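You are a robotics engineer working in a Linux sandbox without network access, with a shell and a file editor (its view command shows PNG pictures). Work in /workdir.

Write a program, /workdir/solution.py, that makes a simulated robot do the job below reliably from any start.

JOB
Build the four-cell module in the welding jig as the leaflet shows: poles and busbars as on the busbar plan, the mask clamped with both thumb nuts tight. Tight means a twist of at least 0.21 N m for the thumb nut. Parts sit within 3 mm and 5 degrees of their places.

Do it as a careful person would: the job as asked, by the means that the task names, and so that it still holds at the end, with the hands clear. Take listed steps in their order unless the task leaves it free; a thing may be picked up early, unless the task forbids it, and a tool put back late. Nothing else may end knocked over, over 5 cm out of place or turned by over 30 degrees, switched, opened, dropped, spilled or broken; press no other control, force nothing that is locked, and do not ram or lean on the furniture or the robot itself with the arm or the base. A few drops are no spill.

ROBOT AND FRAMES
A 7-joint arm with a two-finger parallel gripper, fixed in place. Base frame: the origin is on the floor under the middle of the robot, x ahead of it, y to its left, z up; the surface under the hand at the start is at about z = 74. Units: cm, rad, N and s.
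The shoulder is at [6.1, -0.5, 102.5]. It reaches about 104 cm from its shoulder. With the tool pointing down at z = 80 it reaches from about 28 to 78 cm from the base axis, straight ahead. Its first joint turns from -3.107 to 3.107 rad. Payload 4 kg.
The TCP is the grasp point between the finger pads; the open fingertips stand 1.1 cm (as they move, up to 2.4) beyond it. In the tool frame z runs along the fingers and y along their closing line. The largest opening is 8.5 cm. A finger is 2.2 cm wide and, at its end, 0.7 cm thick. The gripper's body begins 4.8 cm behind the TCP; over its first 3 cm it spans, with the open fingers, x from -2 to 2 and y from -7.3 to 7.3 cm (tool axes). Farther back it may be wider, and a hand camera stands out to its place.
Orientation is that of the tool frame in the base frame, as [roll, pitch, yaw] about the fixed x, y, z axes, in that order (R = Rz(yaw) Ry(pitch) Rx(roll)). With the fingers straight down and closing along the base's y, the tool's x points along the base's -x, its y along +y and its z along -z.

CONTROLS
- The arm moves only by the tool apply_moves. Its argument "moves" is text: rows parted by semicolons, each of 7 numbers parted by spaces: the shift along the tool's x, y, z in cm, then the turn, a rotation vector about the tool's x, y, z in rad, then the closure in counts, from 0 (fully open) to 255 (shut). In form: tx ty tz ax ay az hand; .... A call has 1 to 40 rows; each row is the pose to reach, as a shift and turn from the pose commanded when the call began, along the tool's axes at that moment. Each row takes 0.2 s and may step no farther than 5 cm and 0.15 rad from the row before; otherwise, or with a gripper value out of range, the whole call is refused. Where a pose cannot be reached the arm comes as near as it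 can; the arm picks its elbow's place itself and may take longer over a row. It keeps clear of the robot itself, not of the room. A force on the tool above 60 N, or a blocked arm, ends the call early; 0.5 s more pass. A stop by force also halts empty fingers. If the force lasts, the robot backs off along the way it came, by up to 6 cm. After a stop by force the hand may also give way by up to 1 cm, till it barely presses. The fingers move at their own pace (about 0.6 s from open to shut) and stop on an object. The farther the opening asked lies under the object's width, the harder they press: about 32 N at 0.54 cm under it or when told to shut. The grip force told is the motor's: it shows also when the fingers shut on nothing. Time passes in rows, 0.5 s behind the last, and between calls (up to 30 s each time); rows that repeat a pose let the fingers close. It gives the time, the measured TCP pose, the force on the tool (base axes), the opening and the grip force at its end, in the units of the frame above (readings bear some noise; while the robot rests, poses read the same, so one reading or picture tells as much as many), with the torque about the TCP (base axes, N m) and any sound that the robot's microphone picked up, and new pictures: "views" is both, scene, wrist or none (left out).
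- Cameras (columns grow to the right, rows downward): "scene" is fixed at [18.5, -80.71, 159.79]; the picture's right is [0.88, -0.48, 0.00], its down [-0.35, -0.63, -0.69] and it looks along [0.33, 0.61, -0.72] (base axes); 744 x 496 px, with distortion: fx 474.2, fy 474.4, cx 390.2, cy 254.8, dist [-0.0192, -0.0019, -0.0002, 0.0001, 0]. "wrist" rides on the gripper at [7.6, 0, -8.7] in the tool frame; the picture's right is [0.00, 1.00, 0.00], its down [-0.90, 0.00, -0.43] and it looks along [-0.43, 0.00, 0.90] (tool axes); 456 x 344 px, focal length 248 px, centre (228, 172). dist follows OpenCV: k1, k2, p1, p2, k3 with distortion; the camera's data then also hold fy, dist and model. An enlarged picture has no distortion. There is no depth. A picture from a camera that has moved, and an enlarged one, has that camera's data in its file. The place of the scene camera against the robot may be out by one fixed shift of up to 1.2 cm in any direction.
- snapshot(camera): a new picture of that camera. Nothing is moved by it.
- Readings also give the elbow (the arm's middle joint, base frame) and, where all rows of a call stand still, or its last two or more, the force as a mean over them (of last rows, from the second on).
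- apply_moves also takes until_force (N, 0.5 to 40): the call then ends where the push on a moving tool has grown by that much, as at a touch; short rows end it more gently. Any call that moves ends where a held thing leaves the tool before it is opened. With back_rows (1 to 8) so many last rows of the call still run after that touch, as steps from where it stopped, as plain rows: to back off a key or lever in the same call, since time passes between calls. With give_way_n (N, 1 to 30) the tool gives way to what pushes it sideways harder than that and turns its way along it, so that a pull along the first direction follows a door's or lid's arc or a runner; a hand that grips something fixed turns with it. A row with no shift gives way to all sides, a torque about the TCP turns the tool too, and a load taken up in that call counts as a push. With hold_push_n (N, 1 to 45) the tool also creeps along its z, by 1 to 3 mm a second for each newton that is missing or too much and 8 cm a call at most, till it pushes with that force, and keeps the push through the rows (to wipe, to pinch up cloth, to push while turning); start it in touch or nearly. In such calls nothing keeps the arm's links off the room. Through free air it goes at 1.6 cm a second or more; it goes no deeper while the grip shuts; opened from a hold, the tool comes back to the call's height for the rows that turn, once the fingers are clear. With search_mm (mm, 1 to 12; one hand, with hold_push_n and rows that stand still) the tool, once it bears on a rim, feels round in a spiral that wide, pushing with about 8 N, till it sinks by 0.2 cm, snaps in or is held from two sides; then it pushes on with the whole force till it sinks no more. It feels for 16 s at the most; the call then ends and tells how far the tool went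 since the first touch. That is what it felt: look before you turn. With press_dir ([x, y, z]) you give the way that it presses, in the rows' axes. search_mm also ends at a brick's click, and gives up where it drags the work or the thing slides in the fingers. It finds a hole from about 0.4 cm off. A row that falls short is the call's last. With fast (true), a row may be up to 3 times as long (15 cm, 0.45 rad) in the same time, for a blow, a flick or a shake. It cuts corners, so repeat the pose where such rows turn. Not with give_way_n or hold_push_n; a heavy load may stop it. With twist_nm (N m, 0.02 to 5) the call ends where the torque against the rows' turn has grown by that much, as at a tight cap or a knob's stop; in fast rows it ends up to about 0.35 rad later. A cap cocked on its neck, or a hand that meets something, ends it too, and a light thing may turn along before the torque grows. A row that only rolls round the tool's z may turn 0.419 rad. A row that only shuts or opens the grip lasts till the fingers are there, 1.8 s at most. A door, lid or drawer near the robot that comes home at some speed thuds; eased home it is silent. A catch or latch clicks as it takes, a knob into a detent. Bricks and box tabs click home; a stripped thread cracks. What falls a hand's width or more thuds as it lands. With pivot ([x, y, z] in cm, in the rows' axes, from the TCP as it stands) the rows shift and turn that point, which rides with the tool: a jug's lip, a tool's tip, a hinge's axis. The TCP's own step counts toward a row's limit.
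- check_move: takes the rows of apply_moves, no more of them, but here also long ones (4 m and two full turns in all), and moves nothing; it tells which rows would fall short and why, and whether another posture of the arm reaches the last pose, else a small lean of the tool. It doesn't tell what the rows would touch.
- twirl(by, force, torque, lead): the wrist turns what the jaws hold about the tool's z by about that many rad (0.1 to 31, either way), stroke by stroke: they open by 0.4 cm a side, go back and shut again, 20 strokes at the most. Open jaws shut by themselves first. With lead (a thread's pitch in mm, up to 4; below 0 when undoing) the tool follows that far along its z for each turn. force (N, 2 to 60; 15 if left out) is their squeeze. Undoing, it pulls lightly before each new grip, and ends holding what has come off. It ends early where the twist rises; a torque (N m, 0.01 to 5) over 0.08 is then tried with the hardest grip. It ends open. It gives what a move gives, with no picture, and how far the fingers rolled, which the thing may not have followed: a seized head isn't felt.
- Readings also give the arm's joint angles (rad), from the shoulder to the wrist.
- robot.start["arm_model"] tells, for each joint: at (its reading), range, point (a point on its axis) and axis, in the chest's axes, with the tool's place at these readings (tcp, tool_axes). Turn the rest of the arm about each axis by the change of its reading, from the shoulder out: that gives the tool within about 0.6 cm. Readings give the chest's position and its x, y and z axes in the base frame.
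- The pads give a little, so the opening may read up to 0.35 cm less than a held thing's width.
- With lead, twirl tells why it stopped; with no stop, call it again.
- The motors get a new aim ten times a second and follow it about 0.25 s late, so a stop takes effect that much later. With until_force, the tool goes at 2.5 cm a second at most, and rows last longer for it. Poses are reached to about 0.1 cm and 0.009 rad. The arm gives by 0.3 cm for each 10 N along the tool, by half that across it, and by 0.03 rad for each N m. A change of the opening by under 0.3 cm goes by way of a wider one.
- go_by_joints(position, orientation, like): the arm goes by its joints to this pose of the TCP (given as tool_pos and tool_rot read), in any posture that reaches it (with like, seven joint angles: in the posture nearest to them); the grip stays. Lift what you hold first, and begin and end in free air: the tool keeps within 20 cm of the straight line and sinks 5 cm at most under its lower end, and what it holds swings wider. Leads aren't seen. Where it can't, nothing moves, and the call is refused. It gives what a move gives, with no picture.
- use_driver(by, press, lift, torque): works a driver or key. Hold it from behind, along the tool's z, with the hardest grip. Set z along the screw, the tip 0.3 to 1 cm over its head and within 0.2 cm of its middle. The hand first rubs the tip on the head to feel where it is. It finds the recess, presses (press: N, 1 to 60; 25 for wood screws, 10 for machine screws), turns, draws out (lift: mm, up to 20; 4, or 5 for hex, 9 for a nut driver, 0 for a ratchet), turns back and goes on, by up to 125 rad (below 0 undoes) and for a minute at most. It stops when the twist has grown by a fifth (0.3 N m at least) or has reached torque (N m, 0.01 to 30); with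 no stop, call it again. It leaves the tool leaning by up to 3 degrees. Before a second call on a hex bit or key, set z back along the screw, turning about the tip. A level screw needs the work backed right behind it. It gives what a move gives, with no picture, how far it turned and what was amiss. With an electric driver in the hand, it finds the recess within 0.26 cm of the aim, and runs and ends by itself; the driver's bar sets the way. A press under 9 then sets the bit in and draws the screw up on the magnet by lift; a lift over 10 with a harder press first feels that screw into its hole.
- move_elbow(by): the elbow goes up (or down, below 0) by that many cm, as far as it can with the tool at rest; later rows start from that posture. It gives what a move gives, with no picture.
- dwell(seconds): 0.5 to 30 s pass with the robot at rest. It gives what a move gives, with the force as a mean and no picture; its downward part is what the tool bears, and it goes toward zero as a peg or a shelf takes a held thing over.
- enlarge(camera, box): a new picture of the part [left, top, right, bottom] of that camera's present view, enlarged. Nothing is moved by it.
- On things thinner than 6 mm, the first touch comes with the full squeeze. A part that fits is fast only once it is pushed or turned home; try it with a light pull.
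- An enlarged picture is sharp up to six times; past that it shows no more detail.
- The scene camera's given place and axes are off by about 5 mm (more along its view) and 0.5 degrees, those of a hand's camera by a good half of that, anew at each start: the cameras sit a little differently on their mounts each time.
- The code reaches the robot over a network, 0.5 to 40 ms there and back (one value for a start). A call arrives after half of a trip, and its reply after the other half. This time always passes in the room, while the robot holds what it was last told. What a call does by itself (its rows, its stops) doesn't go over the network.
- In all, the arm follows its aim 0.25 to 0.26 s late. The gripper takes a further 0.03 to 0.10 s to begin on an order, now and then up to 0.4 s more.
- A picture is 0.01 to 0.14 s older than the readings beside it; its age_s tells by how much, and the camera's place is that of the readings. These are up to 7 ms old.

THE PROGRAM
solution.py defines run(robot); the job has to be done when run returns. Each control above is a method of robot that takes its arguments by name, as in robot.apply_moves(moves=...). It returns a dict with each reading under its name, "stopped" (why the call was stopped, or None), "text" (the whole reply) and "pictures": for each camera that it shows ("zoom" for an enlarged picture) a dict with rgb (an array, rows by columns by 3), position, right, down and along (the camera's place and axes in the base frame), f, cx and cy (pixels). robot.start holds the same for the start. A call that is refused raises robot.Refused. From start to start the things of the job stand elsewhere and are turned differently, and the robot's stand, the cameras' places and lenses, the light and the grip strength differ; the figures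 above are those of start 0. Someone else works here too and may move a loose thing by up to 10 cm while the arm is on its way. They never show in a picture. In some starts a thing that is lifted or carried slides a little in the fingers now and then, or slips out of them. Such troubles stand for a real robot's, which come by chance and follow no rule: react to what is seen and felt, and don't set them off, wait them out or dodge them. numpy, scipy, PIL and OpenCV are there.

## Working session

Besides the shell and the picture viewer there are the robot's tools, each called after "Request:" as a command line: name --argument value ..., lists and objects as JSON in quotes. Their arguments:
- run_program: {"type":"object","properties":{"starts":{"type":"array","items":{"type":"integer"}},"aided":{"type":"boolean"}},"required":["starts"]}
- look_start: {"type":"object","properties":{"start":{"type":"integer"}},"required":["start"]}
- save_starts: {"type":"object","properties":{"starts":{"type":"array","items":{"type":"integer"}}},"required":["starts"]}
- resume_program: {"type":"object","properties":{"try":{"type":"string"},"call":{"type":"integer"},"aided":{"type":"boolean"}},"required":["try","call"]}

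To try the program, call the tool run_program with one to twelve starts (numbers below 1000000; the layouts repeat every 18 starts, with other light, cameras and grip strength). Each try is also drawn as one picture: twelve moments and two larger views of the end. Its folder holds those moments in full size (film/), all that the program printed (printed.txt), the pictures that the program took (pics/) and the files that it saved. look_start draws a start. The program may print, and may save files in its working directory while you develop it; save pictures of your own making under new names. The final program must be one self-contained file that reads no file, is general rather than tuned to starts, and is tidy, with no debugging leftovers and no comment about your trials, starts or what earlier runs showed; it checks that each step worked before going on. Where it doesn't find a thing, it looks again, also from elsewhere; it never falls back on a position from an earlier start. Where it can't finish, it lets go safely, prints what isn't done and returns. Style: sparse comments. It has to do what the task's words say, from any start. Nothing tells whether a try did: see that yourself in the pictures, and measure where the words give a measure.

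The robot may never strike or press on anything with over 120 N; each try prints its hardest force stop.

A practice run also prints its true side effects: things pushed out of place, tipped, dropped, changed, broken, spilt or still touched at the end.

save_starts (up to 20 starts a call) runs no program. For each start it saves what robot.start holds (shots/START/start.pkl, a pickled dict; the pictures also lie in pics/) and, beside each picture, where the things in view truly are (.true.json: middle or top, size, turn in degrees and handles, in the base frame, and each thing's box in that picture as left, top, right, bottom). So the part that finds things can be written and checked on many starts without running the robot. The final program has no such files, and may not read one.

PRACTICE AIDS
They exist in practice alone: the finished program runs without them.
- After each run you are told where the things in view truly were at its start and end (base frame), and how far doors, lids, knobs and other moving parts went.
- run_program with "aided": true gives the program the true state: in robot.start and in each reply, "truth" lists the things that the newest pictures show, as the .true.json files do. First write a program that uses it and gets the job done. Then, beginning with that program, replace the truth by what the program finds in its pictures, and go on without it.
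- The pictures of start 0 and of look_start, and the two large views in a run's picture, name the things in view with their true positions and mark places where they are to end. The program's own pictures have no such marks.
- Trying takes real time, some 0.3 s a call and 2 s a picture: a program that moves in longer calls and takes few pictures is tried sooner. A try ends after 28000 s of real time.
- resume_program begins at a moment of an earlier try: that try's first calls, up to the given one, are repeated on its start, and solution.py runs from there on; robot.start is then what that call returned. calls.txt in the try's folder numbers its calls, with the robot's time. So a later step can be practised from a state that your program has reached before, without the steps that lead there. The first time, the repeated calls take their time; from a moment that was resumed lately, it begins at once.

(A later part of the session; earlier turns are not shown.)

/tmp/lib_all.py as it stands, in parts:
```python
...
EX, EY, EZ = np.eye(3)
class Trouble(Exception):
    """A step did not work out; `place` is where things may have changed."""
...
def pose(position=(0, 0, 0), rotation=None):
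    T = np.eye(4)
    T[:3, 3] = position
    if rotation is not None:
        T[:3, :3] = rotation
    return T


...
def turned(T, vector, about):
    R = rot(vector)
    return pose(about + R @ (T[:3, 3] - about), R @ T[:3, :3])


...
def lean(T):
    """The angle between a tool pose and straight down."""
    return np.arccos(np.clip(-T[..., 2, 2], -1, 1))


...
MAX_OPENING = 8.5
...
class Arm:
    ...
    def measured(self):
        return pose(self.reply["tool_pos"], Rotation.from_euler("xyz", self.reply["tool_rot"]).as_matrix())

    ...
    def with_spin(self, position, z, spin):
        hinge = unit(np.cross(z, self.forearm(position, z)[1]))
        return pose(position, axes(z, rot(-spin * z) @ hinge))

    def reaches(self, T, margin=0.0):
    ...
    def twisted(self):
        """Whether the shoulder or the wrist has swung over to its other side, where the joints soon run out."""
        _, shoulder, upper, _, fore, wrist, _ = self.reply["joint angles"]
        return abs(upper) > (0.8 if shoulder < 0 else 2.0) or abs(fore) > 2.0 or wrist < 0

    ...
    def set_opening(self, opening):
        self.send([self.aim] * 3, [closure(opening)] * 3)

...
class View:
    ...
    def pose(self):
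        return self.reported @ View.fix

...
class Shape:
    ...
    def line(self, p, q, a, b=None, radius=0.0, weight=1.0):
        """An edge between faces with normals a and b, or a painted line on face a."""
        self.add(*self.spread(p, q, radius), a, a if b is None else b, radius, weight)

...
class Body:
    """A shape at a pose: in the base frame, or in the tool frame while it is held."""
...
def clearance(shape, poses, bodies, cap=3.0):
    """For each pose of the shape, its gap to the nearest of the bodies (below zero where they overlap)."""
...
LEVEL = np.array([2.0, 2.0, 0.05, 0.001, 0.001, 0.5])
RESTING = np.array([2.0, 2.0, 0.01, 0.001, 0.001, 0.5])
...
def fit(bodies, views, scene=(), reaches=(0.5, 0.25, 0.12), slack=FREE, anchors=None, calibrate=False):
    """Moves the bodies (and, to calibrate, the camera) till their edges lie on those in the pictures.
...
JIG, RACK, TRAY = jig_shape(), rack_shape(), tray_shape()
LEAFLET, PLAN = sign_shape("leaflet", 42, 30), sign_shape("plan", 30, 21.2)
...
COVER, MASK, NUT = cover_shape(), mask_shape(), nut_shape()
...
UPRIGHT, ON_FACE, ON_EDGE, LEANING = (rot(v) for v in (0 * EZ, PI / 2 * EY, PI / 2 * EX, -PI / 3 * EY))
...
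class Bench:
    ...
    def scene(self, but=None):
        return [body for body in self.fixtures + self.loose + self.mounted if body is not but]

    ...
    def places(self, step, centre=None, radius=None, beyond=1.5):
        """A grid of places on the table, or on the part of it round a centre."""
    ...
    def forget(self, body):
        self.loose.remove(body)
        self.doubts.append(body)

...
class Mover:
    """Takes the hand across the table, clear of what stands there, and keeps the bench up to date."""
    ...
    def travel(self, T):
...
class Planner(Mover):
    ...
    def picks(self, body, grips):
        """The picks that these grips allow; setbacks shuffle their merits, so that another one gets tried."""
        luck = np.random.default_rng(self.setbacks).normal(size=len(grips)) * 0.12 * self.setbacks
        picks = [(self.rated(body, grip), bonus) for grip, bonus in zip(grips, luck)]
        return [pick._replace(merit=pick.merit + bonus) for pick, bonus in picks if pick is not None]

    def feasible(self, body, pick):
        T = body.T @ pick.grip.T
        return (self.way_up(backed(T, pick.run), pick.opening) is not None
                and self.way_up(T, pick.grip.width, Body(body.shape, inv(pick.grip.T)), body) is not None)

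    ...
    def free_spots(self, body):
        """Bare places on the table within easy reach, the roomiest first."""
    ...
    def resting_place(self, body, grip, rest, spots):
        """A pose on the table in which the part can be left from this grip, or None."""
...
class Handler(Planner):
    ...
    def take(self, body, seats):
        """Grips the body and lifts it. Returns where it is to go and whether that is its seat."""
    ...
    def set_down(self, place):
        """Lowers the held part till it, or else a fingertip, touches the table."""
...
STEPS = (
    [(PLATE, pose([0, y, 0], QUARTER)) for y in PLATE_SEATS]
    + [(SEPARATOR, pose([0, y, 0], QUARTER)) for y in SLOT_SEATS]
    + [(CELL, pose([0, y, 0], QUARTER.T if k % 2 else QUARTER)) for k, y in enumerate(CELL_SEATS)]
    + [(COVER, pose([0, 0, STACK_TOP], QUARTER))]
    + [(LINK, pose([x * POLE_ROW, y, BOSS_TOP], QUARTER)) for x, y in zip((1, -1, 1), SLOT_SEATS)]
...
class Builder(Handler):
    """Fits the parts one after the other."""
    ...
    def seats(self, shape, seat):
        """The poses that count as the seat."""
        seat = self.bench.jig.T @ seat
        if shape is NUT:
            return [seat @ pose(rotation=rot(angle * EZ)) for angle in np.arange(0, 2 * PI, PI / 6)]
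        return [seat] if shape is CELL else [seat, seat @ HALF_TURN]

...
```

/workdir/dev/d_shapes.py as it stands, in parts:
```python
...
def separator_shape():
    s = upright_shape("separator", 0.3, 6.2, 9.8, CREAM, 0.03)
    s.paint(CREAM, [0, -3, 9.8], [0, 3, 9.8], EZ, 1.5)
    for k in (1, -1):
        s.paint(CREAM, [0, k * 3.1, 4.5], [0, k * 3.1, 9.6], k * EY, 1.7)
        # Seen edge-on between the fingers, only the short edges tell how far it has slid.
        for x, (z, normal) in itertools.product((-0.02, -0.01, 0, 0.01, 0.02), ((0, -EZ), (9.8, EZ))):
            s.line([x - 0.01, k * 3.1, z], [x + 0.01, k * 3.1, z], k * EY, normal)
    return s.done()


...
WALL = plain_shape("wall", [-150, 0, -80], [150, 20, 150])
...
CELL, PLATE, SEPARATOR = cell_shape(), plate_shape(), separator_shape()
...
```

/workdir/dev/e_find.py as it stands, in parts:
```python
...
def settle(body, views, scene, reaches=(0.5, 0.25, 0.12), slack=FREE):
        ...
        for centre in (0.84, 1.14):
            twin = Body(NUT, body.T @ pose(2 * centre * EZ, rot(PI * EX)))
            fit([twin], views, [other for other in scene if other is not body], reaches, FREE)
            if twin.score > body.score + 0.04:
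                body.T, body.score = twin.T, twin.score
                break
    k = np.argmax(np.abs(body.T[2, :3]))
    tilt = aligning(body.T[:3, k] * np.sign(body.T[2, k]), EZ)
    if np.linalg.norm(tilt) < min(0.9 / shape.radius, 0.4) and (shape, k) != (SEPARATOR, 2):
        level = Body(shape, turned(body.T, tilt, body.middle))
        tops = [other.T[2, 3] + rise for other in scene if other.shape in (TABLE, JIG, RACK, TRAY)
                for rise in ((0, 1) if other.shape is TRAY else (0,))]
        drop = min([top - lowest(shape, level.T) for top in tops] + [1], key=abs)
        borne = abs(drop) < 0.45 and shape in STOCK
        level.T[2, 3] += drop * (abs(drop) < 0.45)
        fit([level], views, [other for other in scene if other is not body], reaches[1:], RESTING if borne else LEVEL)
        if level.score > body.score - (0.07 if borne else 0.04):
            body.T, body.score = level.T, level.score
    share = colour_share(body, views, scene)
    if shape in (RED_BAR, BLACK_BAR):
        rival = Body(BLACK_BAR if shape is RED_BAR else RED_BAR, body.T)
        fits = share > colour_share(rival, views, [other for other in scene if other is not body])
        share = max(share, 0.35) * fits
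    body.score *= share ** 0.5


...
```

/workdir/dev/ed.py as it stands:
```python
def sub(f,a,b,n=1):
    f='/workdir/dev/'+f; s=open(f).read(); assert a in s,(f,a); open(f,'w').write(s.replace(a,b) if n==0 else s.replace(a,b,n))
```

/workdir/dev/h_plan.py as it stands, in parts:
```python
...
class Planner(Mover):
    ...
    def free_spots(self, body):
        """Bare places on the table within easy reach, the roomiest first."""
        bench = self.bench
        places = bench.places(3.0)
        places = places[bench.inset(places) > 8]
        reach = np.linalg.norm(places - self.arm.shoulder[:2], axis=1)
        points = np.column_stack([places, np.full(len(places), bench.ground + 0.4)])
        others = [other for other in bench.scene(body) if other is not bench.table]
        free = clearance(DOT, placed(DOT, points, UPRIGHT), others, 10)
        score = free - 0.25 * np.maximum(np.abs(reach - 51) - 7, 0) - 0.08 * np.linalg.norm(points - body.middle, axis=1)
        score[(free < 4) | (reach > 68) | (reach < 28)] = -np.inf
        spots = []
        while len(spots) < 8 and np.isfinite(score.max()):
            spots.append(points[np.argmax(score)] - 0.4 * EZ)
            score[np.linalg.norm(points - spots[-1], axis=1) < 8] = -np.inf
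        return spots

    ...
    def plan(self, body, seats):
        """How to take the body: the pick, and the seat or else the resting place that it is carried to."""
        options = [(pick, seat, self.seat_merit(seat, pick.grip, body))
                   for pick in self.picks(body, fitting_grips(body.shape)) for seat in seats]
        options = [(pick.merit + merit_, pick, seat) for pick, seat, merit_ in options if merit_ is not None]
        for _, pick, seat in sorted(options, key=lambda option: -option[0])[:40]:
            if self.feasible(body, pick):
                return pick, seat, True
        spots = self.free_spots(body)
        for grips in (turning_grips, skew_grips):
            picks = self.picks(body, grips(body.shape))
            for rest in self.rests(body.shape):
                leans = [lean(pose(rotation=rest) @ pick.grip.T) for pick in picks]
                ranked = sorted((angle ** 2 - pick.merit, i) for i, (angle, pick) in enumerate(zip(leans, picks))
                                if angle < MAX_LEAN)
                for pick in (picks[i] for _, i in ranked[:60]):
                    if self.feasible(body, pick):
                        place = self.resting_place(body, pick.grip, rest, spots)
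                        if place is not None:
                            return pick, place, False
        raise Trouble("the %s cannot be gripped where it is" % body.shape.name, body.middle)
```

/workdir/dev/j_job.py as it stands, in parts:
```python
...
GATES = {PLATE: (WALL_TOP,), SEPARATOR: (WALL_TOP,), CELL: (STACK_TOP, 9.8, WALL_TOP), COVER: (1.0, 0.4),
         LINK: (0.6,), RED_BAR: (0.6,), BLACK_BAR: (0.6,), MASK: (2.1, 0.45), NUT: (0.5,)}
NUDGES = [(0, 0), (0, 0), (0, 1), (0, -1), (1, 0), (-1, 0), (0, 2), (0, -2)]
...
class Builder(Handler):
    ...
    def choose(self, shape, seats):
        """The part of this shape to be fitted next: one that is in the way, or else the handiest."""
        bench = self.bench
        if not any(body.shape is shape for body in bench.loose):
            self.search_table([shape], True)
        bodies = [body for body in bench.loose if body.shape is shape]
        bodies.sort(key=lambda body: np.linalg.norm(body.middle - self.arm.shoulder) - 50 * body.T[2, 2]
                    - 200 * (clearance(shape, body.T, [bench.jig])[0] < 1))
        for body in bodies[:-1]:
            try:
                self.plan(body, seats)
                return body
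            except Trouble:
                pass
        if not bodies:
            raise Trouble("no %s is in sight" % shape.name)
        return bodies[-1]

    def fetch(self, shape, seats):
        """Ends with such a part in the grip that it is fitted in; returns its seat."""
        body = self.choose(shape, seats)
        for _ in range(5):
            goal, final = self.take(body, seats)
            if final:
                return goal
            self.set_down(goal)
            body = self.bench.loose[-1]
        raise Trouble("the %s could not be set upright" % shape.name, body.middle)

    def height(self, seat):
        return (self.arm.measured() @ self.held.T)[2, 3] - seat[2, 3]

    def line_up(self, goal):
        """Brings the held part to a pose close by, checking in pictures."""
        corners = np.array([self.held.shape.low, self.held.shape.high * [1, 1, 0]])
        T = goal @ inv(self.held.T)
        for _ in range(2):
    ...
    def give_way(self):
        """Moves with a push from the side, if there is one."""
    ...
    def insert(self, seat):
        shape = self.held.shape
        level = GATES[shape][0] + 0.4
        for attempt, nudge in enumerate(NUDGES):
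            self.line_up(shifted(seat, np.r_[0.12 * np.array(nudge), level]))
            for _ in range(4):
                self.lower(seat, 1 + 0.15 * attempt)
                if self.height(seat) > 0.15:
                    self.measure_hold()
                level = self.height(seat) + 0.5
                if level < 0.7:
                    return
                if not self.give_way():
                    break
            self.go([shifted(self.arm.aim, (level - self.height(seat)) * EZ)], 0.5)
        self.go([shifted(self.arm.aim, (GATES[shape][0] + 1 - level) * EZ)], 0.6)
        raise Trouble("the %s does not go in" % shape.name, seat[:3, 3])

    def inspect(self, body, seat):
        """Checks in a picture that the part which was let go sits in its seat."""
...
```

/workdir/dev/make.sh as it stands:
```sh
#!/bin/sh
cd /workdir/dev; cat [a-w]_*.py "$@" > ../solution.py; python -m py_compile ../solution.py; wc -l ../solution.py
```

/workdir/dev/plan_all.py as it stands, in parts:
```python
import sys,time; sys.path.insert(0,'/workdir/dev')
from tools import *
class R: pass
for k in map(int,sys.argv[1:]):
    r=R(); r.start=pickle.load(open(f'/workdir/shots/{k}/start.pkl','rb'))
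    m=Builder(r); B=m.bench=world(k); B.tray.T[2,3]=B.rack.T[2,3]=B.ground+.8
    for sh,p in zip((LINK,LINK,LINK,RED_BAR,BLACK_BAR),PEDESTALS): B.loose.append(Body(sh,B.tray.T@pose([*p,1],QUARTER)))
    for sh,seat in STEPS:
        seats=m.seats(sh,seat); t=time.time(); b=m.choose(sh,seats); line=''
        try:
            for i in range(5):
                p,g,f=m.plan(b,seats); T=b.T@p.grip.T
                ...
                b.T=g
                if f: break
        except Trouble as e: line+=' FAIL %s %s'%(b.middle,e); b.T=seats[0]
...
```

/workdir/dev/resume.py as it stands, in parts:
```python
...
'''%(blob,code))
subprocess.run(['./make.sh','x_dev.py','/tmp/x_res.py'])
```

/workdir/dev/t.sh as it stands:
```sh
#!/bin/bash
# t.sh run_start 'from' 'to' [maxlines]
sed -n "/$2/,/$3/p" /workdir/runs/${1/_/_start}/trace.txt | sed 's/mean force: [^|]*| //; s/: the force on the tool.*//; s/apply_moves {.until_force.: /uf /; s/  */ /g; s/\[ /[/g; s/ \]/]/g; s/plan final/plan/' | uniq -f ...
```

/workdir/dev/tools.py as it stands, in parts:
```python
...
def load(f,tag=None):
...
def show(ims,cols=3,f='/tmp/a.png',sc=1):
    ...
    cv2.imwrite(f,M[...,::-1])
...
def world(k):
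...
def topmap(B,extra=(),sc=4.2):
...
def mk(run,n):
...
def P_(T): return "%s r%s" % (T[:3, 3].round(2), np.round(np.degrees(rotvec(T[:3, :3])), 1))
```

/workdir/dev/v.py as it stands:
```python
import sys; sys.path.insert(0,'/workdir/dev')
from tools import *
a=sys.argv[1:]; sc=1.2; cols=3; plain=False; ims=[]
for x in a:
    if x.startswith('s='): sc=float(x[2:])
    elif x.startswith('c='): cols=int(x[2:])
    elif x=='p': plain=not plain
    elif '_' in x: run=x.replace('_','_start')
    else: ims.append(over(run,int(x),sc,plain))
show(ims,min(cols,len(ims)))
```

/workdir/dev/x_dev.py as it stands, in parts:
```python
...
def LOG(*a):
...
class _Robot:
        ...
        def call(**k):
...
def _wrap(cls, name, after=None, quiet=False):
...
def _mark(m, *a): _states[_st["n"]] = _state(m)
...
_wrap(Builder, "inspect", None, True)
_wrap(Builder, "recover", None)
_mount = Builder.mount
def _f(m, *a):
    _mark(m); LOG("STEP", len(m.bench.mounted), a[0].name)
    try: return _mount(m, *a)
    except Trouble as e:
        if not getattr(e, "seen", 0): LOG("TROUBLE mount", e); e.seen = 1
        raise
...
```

```bash
cd /workdir/dev; export OMP_NUM_THREADS=1; python - <<'E'
from ed import sub
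sub('d_shapes.py','''        # Seen edge-on between the fingers, only the short edges tell how far it has slid.
        for x, (z, normal) in itertools.product((-0.02, -0.01, 0, 0.01, 0.02), ((0, -EZ), (9.8, EZ))):
            s.line([x - 0.01, k * 3.1, z], [x + 0.01, k * 3.1, z], k * EY, normal)
''','')
sub('e_find.py','''    if np.linalg.norm(tilt) < min(0.9 / shape.radius, 0.4) and (shape, k) != (SEPARATOR, 2):
        level = Body(shape, turned(body.T, tilt, body.middle))
''','''    if np.linalg.norm(tilt) < min(0.9 / shape.radius, 0.4):
        slotted = (shape, k) == (SEPARATOR, 2)
        level = Body(shape, turned(body.T, tilt * (not slotted), body.middle))
''')
sub('e_find.py','''        fit([level], views, [other for other in scene if other is not body], reaches[1:], RESTING if borne else LEVEL)
''','''        fit([level], views, [other for other in scene if other is not body], reaches[1:],
            (RESTING if borne else LEVEL) + slotted * np.array([0, 0, 0, 0.06, 0.06, 0]))
''')
sub('j_job.py','''        level = GATES[shape][0] + 0.4
        for attempt, nudge in enumerate(NUDGES):''','''        level, stops = GATES[shape][0] + 0.4, []
        for attempt, nudge in enumerate(NUDGES):''')
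sub('j_job.py','''                if not self.give_way():
                    break
''','''                if not self.give_way():
                    # Twice at one height deep in the jig is its floor: the part has slid in the fingers.
                    stops.append(self.arm.aim[2, 3])
                    if level < GATES[shape][-1] - 1.5 and np.ptp(stops[-2:]) < 0.15 < len(stops) - 1:
                        return
                    break
''')
sub('j_job.py','''        for body in bodies[:-1]:
            try:
                self.plan(body, seats)
                return body
            except Trouble:
                pass
        if not bodies:
            raise Trouble("no %s is in sight" % shape.name)
        return bodies[-1]
''','''        if not bodies:
            raise Trouble("no %s is in sight" % shape.name)
        for body in bodies:
            if self.grippable(body, seats):
                return body
        if not (self.setbacks and self.make_way(bodies[0], seats)) and self.setbacks % 3 == 2:
            bench.forget(bodies[0])
            raise Trouble("what seemed a %s cannot be gripped" % shape.name)
        return bodies[0]

    def make_way(self, body, seats):
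        """Moves aside a part that keeps the fingers from the body, if there is one."""
        loose = self.bench.loose
        for other in [other for other in loose if other is not body and clearance(body.shape, body.T, [other], 9)[0] < 9]:
            loose.remove(other)
            hinders = self.grippable(body, seats)
            loose.append(other)
            if hinders and self.grippable(other, []):
                self.set_down(self.take(other, [])[0])
                return True
        return False
''')
sub('h_plan.py','''        raise Trouble("the %s cannot be gripped where it is" % body.shape.name, body.middle)
''','''        raise Trouble("the %s cannot be gripped where it is" % body.shape.name, body.middle)

    def grippable(self, body, seats):
        try:
            return bool(self.plan(body, seats))
        except Trouble:
            return False
''')
sub('x_dev.py','''_wrap(Builder, "recover", None)''','''_wrap(Builder, "recover", None)
_wrap(Builder, "make_way", None)
_unt = Mover.untwist
def _u(m):
    LOG("UNTWIST", m.arm.reply["joint angles"]); _unt(m); LOG("untwisted", m.arm.reply["joint angles"])
Mover.untwist = _u''')
sub('x_dev.py','''_mark(m); LOG("STEP", len(m.bench.mounted), a[0].name)''','''_mark(m); LOG("STEP", len(m.bench.mounted), a[0].name, m.arm.reply["joint angles"])''')
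sub('plan_all.py',"B.tray.T[2,3]=B.rack.T[2,3]=B.ground+.8","B.tray.T[2,3]=B.rack.T[2,3]=B.ground+.8; B.fixtures.append(Body(WALL,pose([0,B.border[:,1].max()+2.5,B.ground])))")
E
(python plan_all.py 0 1 2 3 4 5 6 7 8 > /tmp/p1.txt 2>&1 &) ; python plan_all.py 9 10 11 12 13 14 15 16 17 > /tmp/p2.txt 2>&1; sleep 20; cat /tmp/p1.txt /tmp/p2.txt | cut -c1-260
```

```text
1 mask  FAIL [ 72.391 -40.919  75.56 ] the mask cannot be gripped where it is 5.6s
1 thumb nut  | [ 43. -47.  75.] True open 3.7/2.7 lean 0.00/0.00 skew 0.00 merit 0.92 0.7s
2 thumb nut  | [ 25. -29.  75.] False open 4.9/2.7 lean 0.20/0.20 skew 0.52 merit 2.13 | [ 32. -58.  75.] True open 4.9/2.7 lean 0.00/0.00 skew 0.52 merit 2.08 19.1s
3 end plate  | [36. 22. 75.] False open 8.4/6.2 lean 0.79/0.79 skew 0.00 merit 1.98 | [42. 34. 80.] True open 8.4/6.2 lean 0.00/0.00 skew 0.00 merit 2.53 8.4s
4 cell  | [46. 34. 75.] False open 7.6/5.4 lean 0.00/0.00 skew 0.00 merit 2.54 | [36. 38. 75.] False open 7.6/5.4 lean 0.79/0.79 skew 0.00 merit 1.92 | [36. 38. 80.] True open 7.6/5.4 lean 0.00/0.00 skew 0.00 merit 2.44 8.7s
4 thumb nut  | [ 42. -63.  75.] False open 4.9/2.7 lean 0.20/0.20 skew 0.79 merit 2.14 | [ 64. -16.  75.] True open 4.9/2.7 lean 0.00/0.00 skew 0.26 merit 2.09 7.1s
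5 cell  | [40. 38. 75.] False open 7.6/5.4 lean 0.00/0.00 skew 0.00 merit 2.45 | [42. 40. 75.] False open 7.6/5.4 lean 0.59/0.98 skew 0.00 merit 2.18 | [42. 40. 80.] True open 7.6/5.4 lean 0.00/0.00 skew 0.00 merit 2.54 12.2s
5 mask  | [ 68. -44.  75.] False open 7.6/5.4 lean 0.63/0.59 skew 0.00 merit 1.55 | [ 68. -12.  75.] True open 7.6/5.4 lean 0.00/0.00 skew 0.00 merit 1.81 8.8s
6 end plate  | [62. 44. 75.] False open 8.5/6.4 lean 0.25/0.23 skew 0.12 merit 1.87 | [ 42. -16.  75.] False open 8.4/6.2 lean 0.59/0.98 skew 0.00 merit 2.21 | [ 42. -16.  80.] True open 8.4/6.2 lean 0.00/0.00 skew 0.00 merit 2.49 94.2s
6 cell  | [51. 42. 75.] False open 7.6/5.4 lean 0.00/0.00 skew 0.00 merit 2.57 | [42. 44. 75.] False open 7.6/5.4 lean 0.79/0.79 skew 0.00 merit 1.93 | [42. 44. 80.] True open 7.6/5.4 lean 0.00/0.00 skew 0.00 merit 2.44 6.5s
7 thumb nut  | [ 49. -50.  75.] False open 4.9/2.7 lean 0.27/0.59 skew 0.00 merit 1.96 | [ 42. -58.  75.] True open 4.9/2.7 lean 0.00/0.00 skew 0.52 merit 2.08 7.6s
8 mask  | [ 72. -32.  75.] False open 7.6/5.4 lean 0.63/0.59 skew 0.00 merit 2.07 | [46. -2. 75.] True open 7.6/5.4 lean 0.00/0.00 skew 0.00 merit 1.80 14.4s
9 mask  | [ 69. -25.  75.] False open 7.6/5.4 lean 0.14/0.00 skew 0.00 merit 1.98 | [68. -6. 75.] True open 7.6/5.4 lean 0.00/0.00 skew 0.00 merit 1.80 15.8s
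9 thumb nut  | [ 74. -44.  75.] False open 4.9/2.7 lean 0.39/0.39 skew 0.79 merit 1.94 | [ 68. -16.  75.] True open 4.9/2.7 lean 0.00/0.00 skew 0.52 merit 2.09 11.0s
10 cell  | [51.  6. 76.] False open 7.6/5.4 lean 0.19/0.20 skew 0.00 merit 2.50 | [48. 46. 75.] False open 7.6/5.4 lean 0.79/0.79 skew 0.00 merit 1.92 | [48. 46. 80.] True open 7.6/5.4 lean 0.00/0.00 skew 0.00 merit 2.54 15.0s
10 thumb nut  | [ 57. -58.  75.] False open 4.9/2.7 lean 0.20/0.20 skew 0.26 merit 2.13 | [ 48. -54.  75.] True open 4.9/2.7 lean 0.00/0.00 skew 0.00 merit 2.08 8.0s
11 cell  | [76. 11. 80.] False open 7.6/5.4 lean 0.00/0.00 skew 0.00 merit 2.63 | [46. 44. 80.] True open 7.6/5.4 lean 0.00/0.00 skew 0.00 merit 2.65 13.7s
12 cell  | [30. 34. 77.] False open 4.9/2.7 lean 0.79/0.79 skew 0.00 merit 1.96 | [38. 50. 80.] True open 7.6/5.4 lean 0.00/0.00 skew 0.00 merit 2.59 14.1s
12 thumb nut  | [ 67. -35.  75.] False open 4.9/2.7 lean 0.09/0.20 skew 0.52 merit 1.83 | [ 64. -10.  75.] True open 4.9/2.7 lean 0.00/0.00 skew 0.52 merit 2.08 11.0s
13 cell  | [35.  3. 75.] False open 7.6/5.4 lean 0.20/0.20 skew 0.00 merit 2.54 | [ 42. -16.  75.] False open 7.6/5.4 lean 0.79/0.79 skew 0.00 merit 1.97 | [ 42. -16.  80.] True open 7.6/5.4 lean 0.00/0.00 skew 0.00 merit 2.54 16.0s
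14 cell  | [40. 10. 78.] False open 4.9/2.7 lean 0.20/0.20 skew 0.00 merit 2.24 | [60.  8. 77.] False open 4.2/2.7 lean 0.59/0.98 skew 0.00 merit 1.99 | [32. 50. 80.] True open 7.6/5.4 lean 0.00/0.00 skew 0.00 merit 2.39 15.1s
14 cell  | [44. 48. 77.] False open 4.9/2.7 lean 0.00/0.00 skew 0.00 merit 2.54 | [36. 50. 77.] False open 4.9/2.7 lean 0.79/0.79 skew 0.00 merit 1.92 | [36. 50. 80.] True open 7.6/5.4 lean 0.00/0.00 skew 0.00 merit 2.59 5.1s
15 mask  | [ 68. -51.  75.] False open 7.6/5.4 lean 0.40/0.48 skew 0.27 merit 1.21 | [ 72. -14.  75.] True open 7.6/5.4 lean 0.00/0.00 skew 0.00 merit 1.81 7.0s
15 thumb nut  | [ 40. -14.  75.] False open 4.9/2.7 lean 0.20/0.20 skew 0.52 merit 2.15 | [ 42. -20.  75.] True open 4.9/2.7 lean 0.00/0.00 skew 0.52 merit 2.09 32.3s
16 end plate  | [43. 47. 75.] False open 8.4/6.2 lean 0.00/0.00 skew 0.00 merit 2.39 | [46. 52. 75.] False open 8.4/6.2 lean 0.79/0.79 skew 0.00 merit 1.90 | [46. 52. 80.] True open 8.4/6.2 lean 0.00/0.00 skew 0.00 merit 2.56 13.2s
16 cell  | [77. 35. 75.] False open 7.6/5.4 lean 0.39/0.39 skew 0.00 merit 2.32 | [46.  8. 75.] False open 7.6/5.4 lean 0.79/0.79 skew 0.00 merit 1.98 | [46.  8. 80.] True open 7.6/5.4 lean 0.00/0.00 skew 0.00 merit 2.51 10.0s
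17 thumb nut  | [ 36. -66.  75.] False open 4.9/2.7 lean 0.20/0.20 skew 0.52 merit 2.14 | [ 58. -26.  75.] True open 4.9/2.7 lean 0.00/0.00 skew 0.79 merit 2.08 12.6s
```

```bash
cd /workdir/dev; export OMP_NUM_THREADS=1; python - <<'E'
from tools import *
import json
B=world(1)
for b in B.scene(): 
    if b.shape in (MASK,TRAY,PLAN,COVER,NUT): print(b.shape.name,P_(b.T),'%.2f'%b.score)
for f in glob.glob('/workdir/shots/1/pics/*scene*.true.json')+glob.glob('/workdir/shots/1/*scene*.true.json'):
    d=json.load(open(f))
    d=d if isinstance(d,list) else d.get('things',d)
    for t in d:
        if 'mask' in str(t): print(t)
im=cv2.imread(glob.glob('/workdir/shots/1/pics/*scene.png')[0])[...,::-1]
show([im,topmap(B)],2)
E
grep -n "mask" ../runs/018_start37/trace.txt | head; ls ../runs | grep -E "start(1|19|37)$"
```

```text
tray [ 57.58 -41.5   74.78] r[-0. -0.  0.] 0.81
plan [83.52 -8.17 74.08] r[ -0.9 -62.   -2.8] 0.64
cover [ 59.6  -41.51  75.8 ] r[ -0.   0. -90.] 0.66
mask [ 72.26 -40.92  74.62] r[ 5.1  7.1 71.3] 0.80
thumb nut [ 42.66 -47.18  74.  ] r[  0.   -0.  -94.1] 0.73
thumb nut [ 41.49 -53.54  74.  ] r[ 0.  -0.  10.4] 0.70
{'name': 'welding mask', 'centre': [72.3, -40.9, 75.6], 'size': [24.4, 5.4, 1.9], 'yaw': 72.0, 'tilt': 8, 'foot_top_z': [73.7, 77.4], 'box': [473, 277, 541, 371]}
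23: 124.7 #48     mask [ 72.2  -40.94  74.52] r[ 4.6  6.7 71.2] 0.72
331: 901.9 #524  STEP 15 mask
332: 901.9 #524  take mask[ 72.2  -40.94  74.52] r[ 4.6  6.7 71.2] 
334: 909.5 #527   confirm mask True [ 72.18 -40.88  74.65] r[ 5.   7.  71.3] 0.85
336: 921.3 #531   confirm mask True [ 72.17 -40.88  74.62] r[ 4.6  6.9 71.2] 0.77
337: 921.3 #531   confirm mask True [ 72.17 -40.89  74.64] r[ 4.8  6.9 71.3] 0.82
342: 945.5 #541  take mask[55.58 39.47 74.  ] r[   0.    -0.1 -157.8] 
344: 949.8 #544   confirm mask True [55.53 39.47 74.  ] r[   0.     0.  -157.7] 0.78
346: 955.0 #548   confirm mask False [55.53 39.47 74.  ] r[   0.     0.  -157.7] 0.78
347: 955.0 #548   TROUBLE take the mask is no longer where it was
011_start1
018_start37
```

View /tmp/a.png

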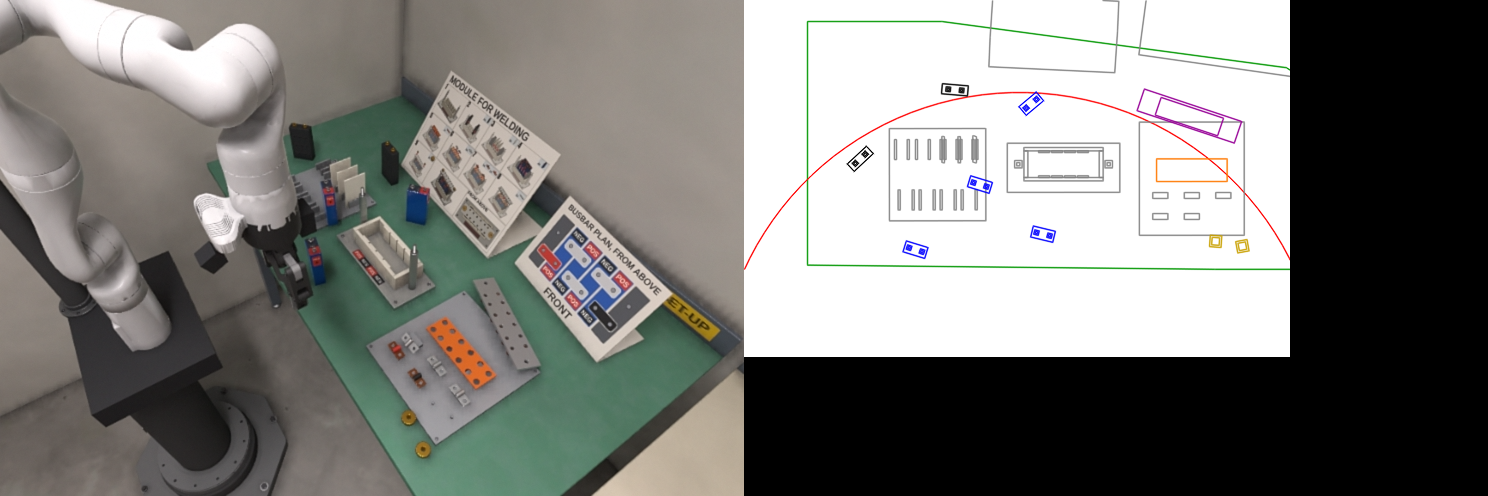

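```bash
cd /workdir/dev; export OMP_NUM_THREADS=1; W=200 ./t.sh 018_37 'STEP 15' 'END' 22; python - <<'E'
from tools import *
m=mk('018_start37',524); B=m.bench
B.fixtures.append(Body(WALL,pose([0,B.border[:,1].max()+2.5,B.ground])))
print(B.border, [(b.shape.name,P_(b.T)) for b in B.fixtures])
b=[b for b in B.loose if b.shape is MASK][0]
print(np.array(m.free_spots(b)))
for G in (fitting_grips,turning_grips,skew_grips):
    ps=m.picks(b,G(MASK)); print(G.__name__,len(ps),sum(m.feasible(b,p) for p in ps))
    for p in sorted(ps,key=lambda p:-p.merit)[:5]: print('  ',P_(p.grip.T),'%.2f lean %.2f'%(p.merit,lean(b.T@p.grip.T)),m.feasible(b,p))
p=m.plan(b,m.seats(*STEPS[15])); print(p[0].merit,P_(p[1]),p[2])
E
```

```text
 901.9 #524 STEP 15 mask
 901.9 #524 take mask[72.2 -40.94 74.52] r[4.6 6.7 71.2] 
 901.9 #524 plan False open 7.6/5.4 run 5.7 lean 0.66/0.65 spin 1.35 merit 0.58 to [46.5 -11.5 74.] r[0. 0. 90.]
 909.5 #527 confirm mask True [72.18 -40.88 74.65] r[5. 7. 71.3] 0.85
 909.5 #527 plan False open 7.6/5.4 run 5.3 lean 0.28/0.33 spin -1.49 merit 1.55 to [55.5 39.5 74.] r[-0. -0. -157.5]
 921.3 #531 confirm mask True [72.17 -40.88 74.62] r[4.6 6.9 71.2] 0.77
 921.3 #531 confirm mask True [72.17 -40.89 74.64] r[4.8 6.9 71.3] 0.82
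 927.9 #534 set_down 
 936.7 #537 hold [-0.18 0.47 2.89] pitch 11.2 0.91 jig [-5.52 50.55 2.56] up [-0.09 0.01] yaw -157.8 w 5.37 F [0.3 0.7 -3.8]
 942.2 #539 uf 3} [55.34 39.03 76.96] F [-0.6 0.3 -1.9] w 5.37 stopped in row 9
 945.5 #541 left at [-5.38 50.46 -1.1] r[0.1 -0.1 -157.8]
 945.5 #541 take mask[55.58 39.47 74.] r[0. -0.1 -157.8] 
 945.5 #541 plan True open 7.6/5.4 run 2.3 lean 0.00/0.00 spin -0.29 merit 1.92 to [61. -10.98 86.75] r[-0. 0.1 90.]
 949.8 #544 confirm mask True [55.53 39.47 74.] r[0. 0. -157.7] 0.78
 949.8 #544 plan True open 7.6/5.4 run 2.3 lean 0.00/0.00 spin -0.28 merit 1.92 to [61. -10.98 86.75] r[-0. 0.1 90.]
 955.0 #548 confirm mask False [55.53 39.47 74.] r[0. 0. -157.7] 0.78
 955.0 #548 TROUBLE take the mask is no longer where it was
 955.0 #548 recover 
 955.0 #548 look_again 
 972.7 #557 SHORT 18 [52.37 45.13 96.79] r[111.2 123.4 -3.4] got [53.58 43.78 96.93] r[116. 122.3 -2.4] [0.654, 1.021, -0.744, 0.614, 0.806, 1.71, 0.588] elbow: [34.66, 21.1, 124.66]
 972.7 #557 TROUBLE look_again the arm was stopped: out of reach
 972.7 #557 recover 
[[ 95.  50.]
 [ 37.  50.]
 [ 36.  -7.]
 [ 36. -72.]
 [ 37. -73.]
 [ 80. -73.]
 [ 83. -63.]
 [ 95.  18.]] [('table', '[50.  0. 74.] r[0. 0. 0.]'), ('jig', '[ 60.99 -10.99  75.2 ] r[-0.  0.  0.]'), ('tray', '[ 57.47 -41.46  74.8 ] r[-0.  -0.   0.1]'), ('rack', '[58.46 18.96 74.8 ] r[-0. -0.  0.]'), ('leaflet', '[ 84.19 -49.53  74.27] r[ -6.4 -58.6  -7.5]'), ('plan', '[83.47 -8.22 73.93] r[ -0.6 -61.7  -2.7]'), ('wall', '[ 0.  52.5 74. ] r[0. 0. 0.]')]
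[[ 46.5 -20.5  74. ]
 [ 46.5 -11.5  74. ]
 [ 46.5  -2.5  74. ]
 [ 46.5  39.5  74. ]
 [ 73.5  -5.5  74. ]
 [ 55.5  39.5  74. ]
 [ 70.5 -20.5  74. ]
 [ 73.5   3.5  74. ]]
fitting_grips 0 0
turning_grips 0 0
skew_grips 14 14
   [-2.26  0.37  2.92] r[161.5  -4.4 -32.7] 0.93 lean 0.47 True
   [-2.26  0.37  2.92] r[  -4.3 -155.8   21.2] 0.91 lean 0.47 True
   [-5.31  0.37  2.92] r[161.5  -4.4 -32.7] 0.78 lean 0.47 True
   [-5.31  0.37  2.92] r[  -4.3 -155.8   21.2] 0.78 lean 0.47 True
   [-1.9   0.36  2.92] r[157.7  -6.6 -48.8] 0.58 lean 0.66 True
-0.1944718719217251 [55.5 39.5 74. ] r[  0.   0. 180.] False
```

```bash
cd /workdir/dev; export OMP_NUM_THREADS=1; python v.py s=1.3 c=2 018_37 544 548; grep -i -A3 "mask" ../runs/018_start37/*.txt | grep -v trace.txt | head -10; python - <<'E'
from tools import *
class R: pass
r=R(); r.start=pickle.load(open(f'/workdir/shots/1/start.pkl','rb'))
m=Builder(r); B=m.bench=world(1); B.tray.T[2,3]=B.rack.T[2,3]=B.ground+.8
B.fixtures.append(Body(WALL,pose([0,B.border[:,1].max()+2.5,B.ground])))
B.loose=[b for b in B.loose if b.shape in (MASK,NUT)]
print([(b.shape.name,P_(b.T)) for b in B.fixtures], m.arm.shoulder)
b=[b for b in B.loose if b.shape is MASK][0]
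spots=m.free_spots(b);print(np.array(spots))
for G in (fitting_grips,turning_grips,skew_grips):
    ps=m.picks(b,G(MASK)); print(G.__name__,len(ps),sum(m.feasible(b,p) for p in ps))
    for p in sorted(ps,key=lambda p:-p.merit)[:5]: print('  ',P_(p.grip.T),'%.2f lean %.2f'%(p.merit,lean(b.T@p.grip.T)),m.feasible(b,p), m.resting_place(b,p.grip,UPRIGHT,spots) is not None)
E
```

```text
../runs/018_start37/printed.txt:Setback: the mask is no longer where it was.
../runs/018_start37/printed.txt-Setback: the arm was stopped: out of reach.
../runs/018_start37/printed.txt-Setback: the arm was stopped: out of reach.
../runs/018_start37/printed.txt:Setback: the mask is no longer where it was.
../runs/018_start37/printed.txt-Setback: the arm was stopped: out of reach.
../runs/018_start37/printed.txt-Setback: the arm was stopped: out of reach.
../runs/018_start37/printed.txt:Setback: the mask is no longer where it was.
../runs/018_start37/printed.txt-Setback: the arm was stopped: out of reach.
../runs/018_start37/printed.txt-Setback: the arm was stopped: stopped in row 4: the arm was blocked (hand on something outside); the commanded pose is now the measured one.
../runs/018_start37/printed.txt:Not done: fitting 1 x mask, fitting 2 x thumb nut, tightening the thumb nuts
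[('table', '[50.  0. 74.] r[0. 0. 0.]'), ('jig', '[ 61.03 -10.96  75.21] r[-0.1 -0.   0. ]'), ('tray', '[ 57.58 -41.5   74.8 ] r[-0. -0.  0.]'), ('rack', '[58.53 19.02 74.8 ] r[-0.   0.   0.1]'), ('leaflet', '[ 84.11 -49.69  74.46] r[ -4.5 -59.9  -7.2]'), ('plan', '[83.52 -8.17 74.08] r[ -0.9 -62.   -2.8]'), ('wall', '[ 0.  52.5 74. ] r[0. 0. 0.]')] [  5.57  -0.01 102.49]
[[ 46.5 -20.5  74. ]
 [ 46.5 -11.5  74. ]
 [ 46.5  -2.5  74. ]
 [ 46.5  39.5  74. ]
 [ 73.5  -2.5  74. ]
 [ 55.5  39.5  74. ]
 [ 70.5 -17.5  74. ]]
fitting_grips 0 0
turning_grips 0 0
skew_grips 6 6
   [6.5  0.34 2.83] r[163.8  -2.2 -16.4] 0.26 lean 0.28 True True
   [6.5  0.34 2.83] r[  -2.3 -167.1   22.7] 0.25 lean 0.28 True True
   [6.89 0.37 2.92] r[161.5  -4.4 -32.7] 0.07 lean 0.46 True False
   [6.89 0.37 2.92] r[  -4.3 -155.8   21.2] 0.04 lean 0.46 True False
   [7.26 0.4  2.72] r[154.   -8.2 -47.6] -0.67 lean 0.67 True False
```

View /tmp/a.png

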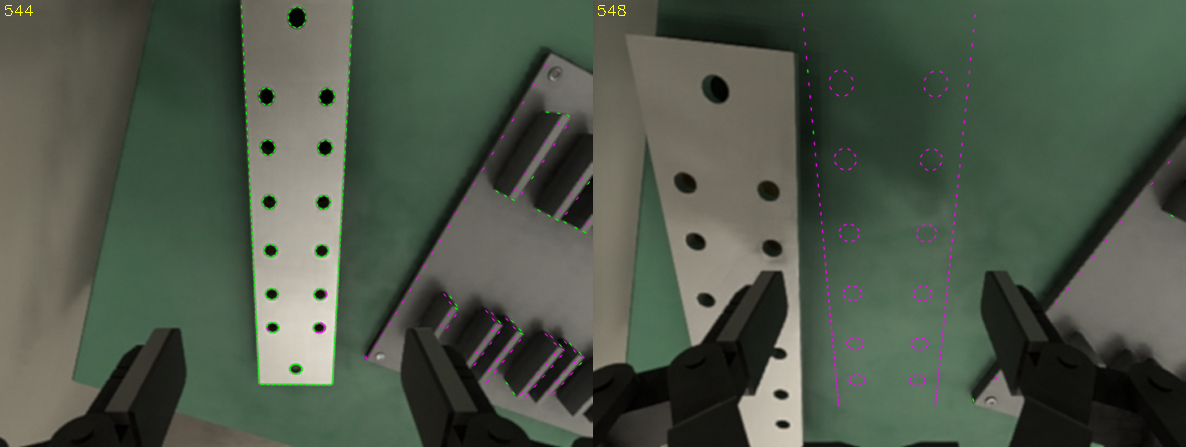

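```bash
cd /workdir/dev; export OMP_NUM_THREADS=1; python - <<'E'
from ed import sub
sub('h_plan.py','''        score[(free < 4)''','''        score -= 0.4 * np.maximum(places[:, 1] - bench.border[:, 1].max() + 22, 0)
        score[(free < 4)''')
E
cat > /tmp/x_t.py <<'E'
def _run(robot):
    m=Builder(robot); arm=m.arm
    print("start",arm.reply["joint angles"],arm.twisted(),arm.aim[:3,3])
    arm.set_opening(MAX_OPENING)
    T=arm.with_spin(np.array([48,-10,113.]),-EZ,0.5)
    m.travel(T); print("a",arm.reply["joint angles"],arm.twisted(),arm.aim[:3,3])
    ang=Rotation.from_matrix(T[:3,:3]).as_euler("xyz").tolist()
    for like in ([-0.2,0.3,0,1.4,3.0,-1.5,0],[2.9,-0.3,3.0,1.4,0,1.5,0],[0.9,-0.4,-1.4,1.4,0,1.5,0]):
        try:
            arm.call("go_by_joints",position=[48,-10,118.],orientation=ang,like=like); arm.aim=arm.measured()
        except Trouble as e: print(e); continue
        print("flipped",arm.reply["joint angles"],arm.twisted(),arm.reply["t"])
        try: m.travel(T)
        except Trouble as e: print(e)
        print("back",arm.reply["joint angles"],arm.twisted(),arm.aim[:3,3],arm.reply["t"])
E
./make.sh x_dev.py /tmp/x_t.py
```

```text
2316 ../solution.py
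```

Request:
run_program --starts '[43]'

```text
start 43: the program ran to its end; ended at 63 s after 14 calls; force stops 0; side effects: none; picture: runs/019_start43/film.png
truly, at the start (base frame, cm): flat cell middle [37.9, 21.8, 80.0], turned -175.0 degrees; flat cell middle [45.1, -2.6, 80.0], turned 177.0 degrees; flat cell middle [39.8, -3.3, 80.0], turned 176.0 degrees; flat cell middle [38.0, 41.4, 80.0], turned 39.0 degrees; end plate middle [72.0, 9.2, 80.0], turned -48.0 degrees; end plate middle [62.2, 44.7, 80.0], turned -126.0 degrees; separator middle [59.5, 22.7, 79.7], turned -90.0 degrees; separator middle [59.5, 18.9, 79.7], turned -90.0 degrees; separator middle [59.5, 15.1, 79.7], turned -90.0 degrees; insulating cover middle [54.5, -36.5, 76.0], turned -90.0 degrees; link busbar middle [48.5, -29.0, 76.4], turned -90.0 degrees; link busbar middle [48.5, -36.5, 76.4], turned -90.0 degrees; link busbar middle [48.5, -44.0, 76.4], turned -90.0 degrees; red end busbar middle [43.5, -29.0, 76.4], turned -90.0 degrees; black end busbar middle [43.5, -36.5, 76.4], turned -90.0 degrees; welding mask middle [63.8, -29.4, 75.7], turned 102.0 degrees
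truly, at the end (base frame, cm): flat cell middle [37.9, 21.8, 80.0], turned -175.0 degrees; flat cell middle [45.1, -2.6, 80.0], turned 177.0 degrees; flat cell middle [39.8, -3.3, 80.0], turned 176.0 degrees; flat cell middle [38.0, 41.4, 80.0], turned 39.0 degrees; end plate middle [72.0, 9.2, 80.0], turned -48.0 degrees; end plate middle [62.2, 44.7, 80.0], turned -126.0 degrees; separator middle [59.5, 22.7, 79.7], turned -90.0 degrees; separator middle [59.5, 18.9, 79.7], turned -90.0 degrees; separator middle [59.5, 15.1, 79.7], turned -90.0 degrees; insulating cover middle [54.5, -36.5, 76.0], turned -90.0 degrees; link busbar middle [48.5, -29.0, 76.4], turned -90.0 degrees; link busbar middle [48.5, -36.5, 76.4], turned -90.0 degrees; link busbar middle [48.5, -44.0, 76.4], turned -90.0 degrees; red end busbar middle [43.5, -29.0, 76.4], turned -90.0 degrees; black end busbar middle [43.5, -36.5, 76.4], turned -90.0 degrees; welding mask middle [63.8, -29.4, 75.7], turned 102.0 degrees
start [2.157, -0.637, 1.384, 1.552, 0.63, 1.695, 2.414] True [ 43.41   1.29 110.02]
a [-0.176, 0.279, 0.093, 1.258, -0.031, 1.604, 0.529] False [ 47.99 -10.   113.  ]
flipped [0.515, 0.616, 1.655, 1.103, 2.456, -1.991, -2.04] True 25.9
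back [-0.136, 0.29, 0.152, 1.248, -0.047, 1.613, 0.548] False [ 48.02 -10.01 112.99] 42.4
flipped [2.621, -0.305, 2.779, 1.086, 0.11, 1.768, 0.457] True 50.1
back [-0.154, 0.286, 0.127, 1.251, -0.045, 1.613, 0.536] False [ 48.01  -9.99 112.99] 59.8
flipped [-0.358, 0.307, -0.188, 1.065, 0.056, 1.773, 0.454] False 61.4
back [-0.365, 0.29, -0.187, 1.258, 0.052, 1.599, 0.45] False [ 47.99  -9.99 112.97] 62.7
```

```bash
cd /workdir/dev; ./make.sh x_dev.py; mkdir -p old/v5; cp [a-x]_*.py old/v5/
```

```text
2301 ../solution.py
```

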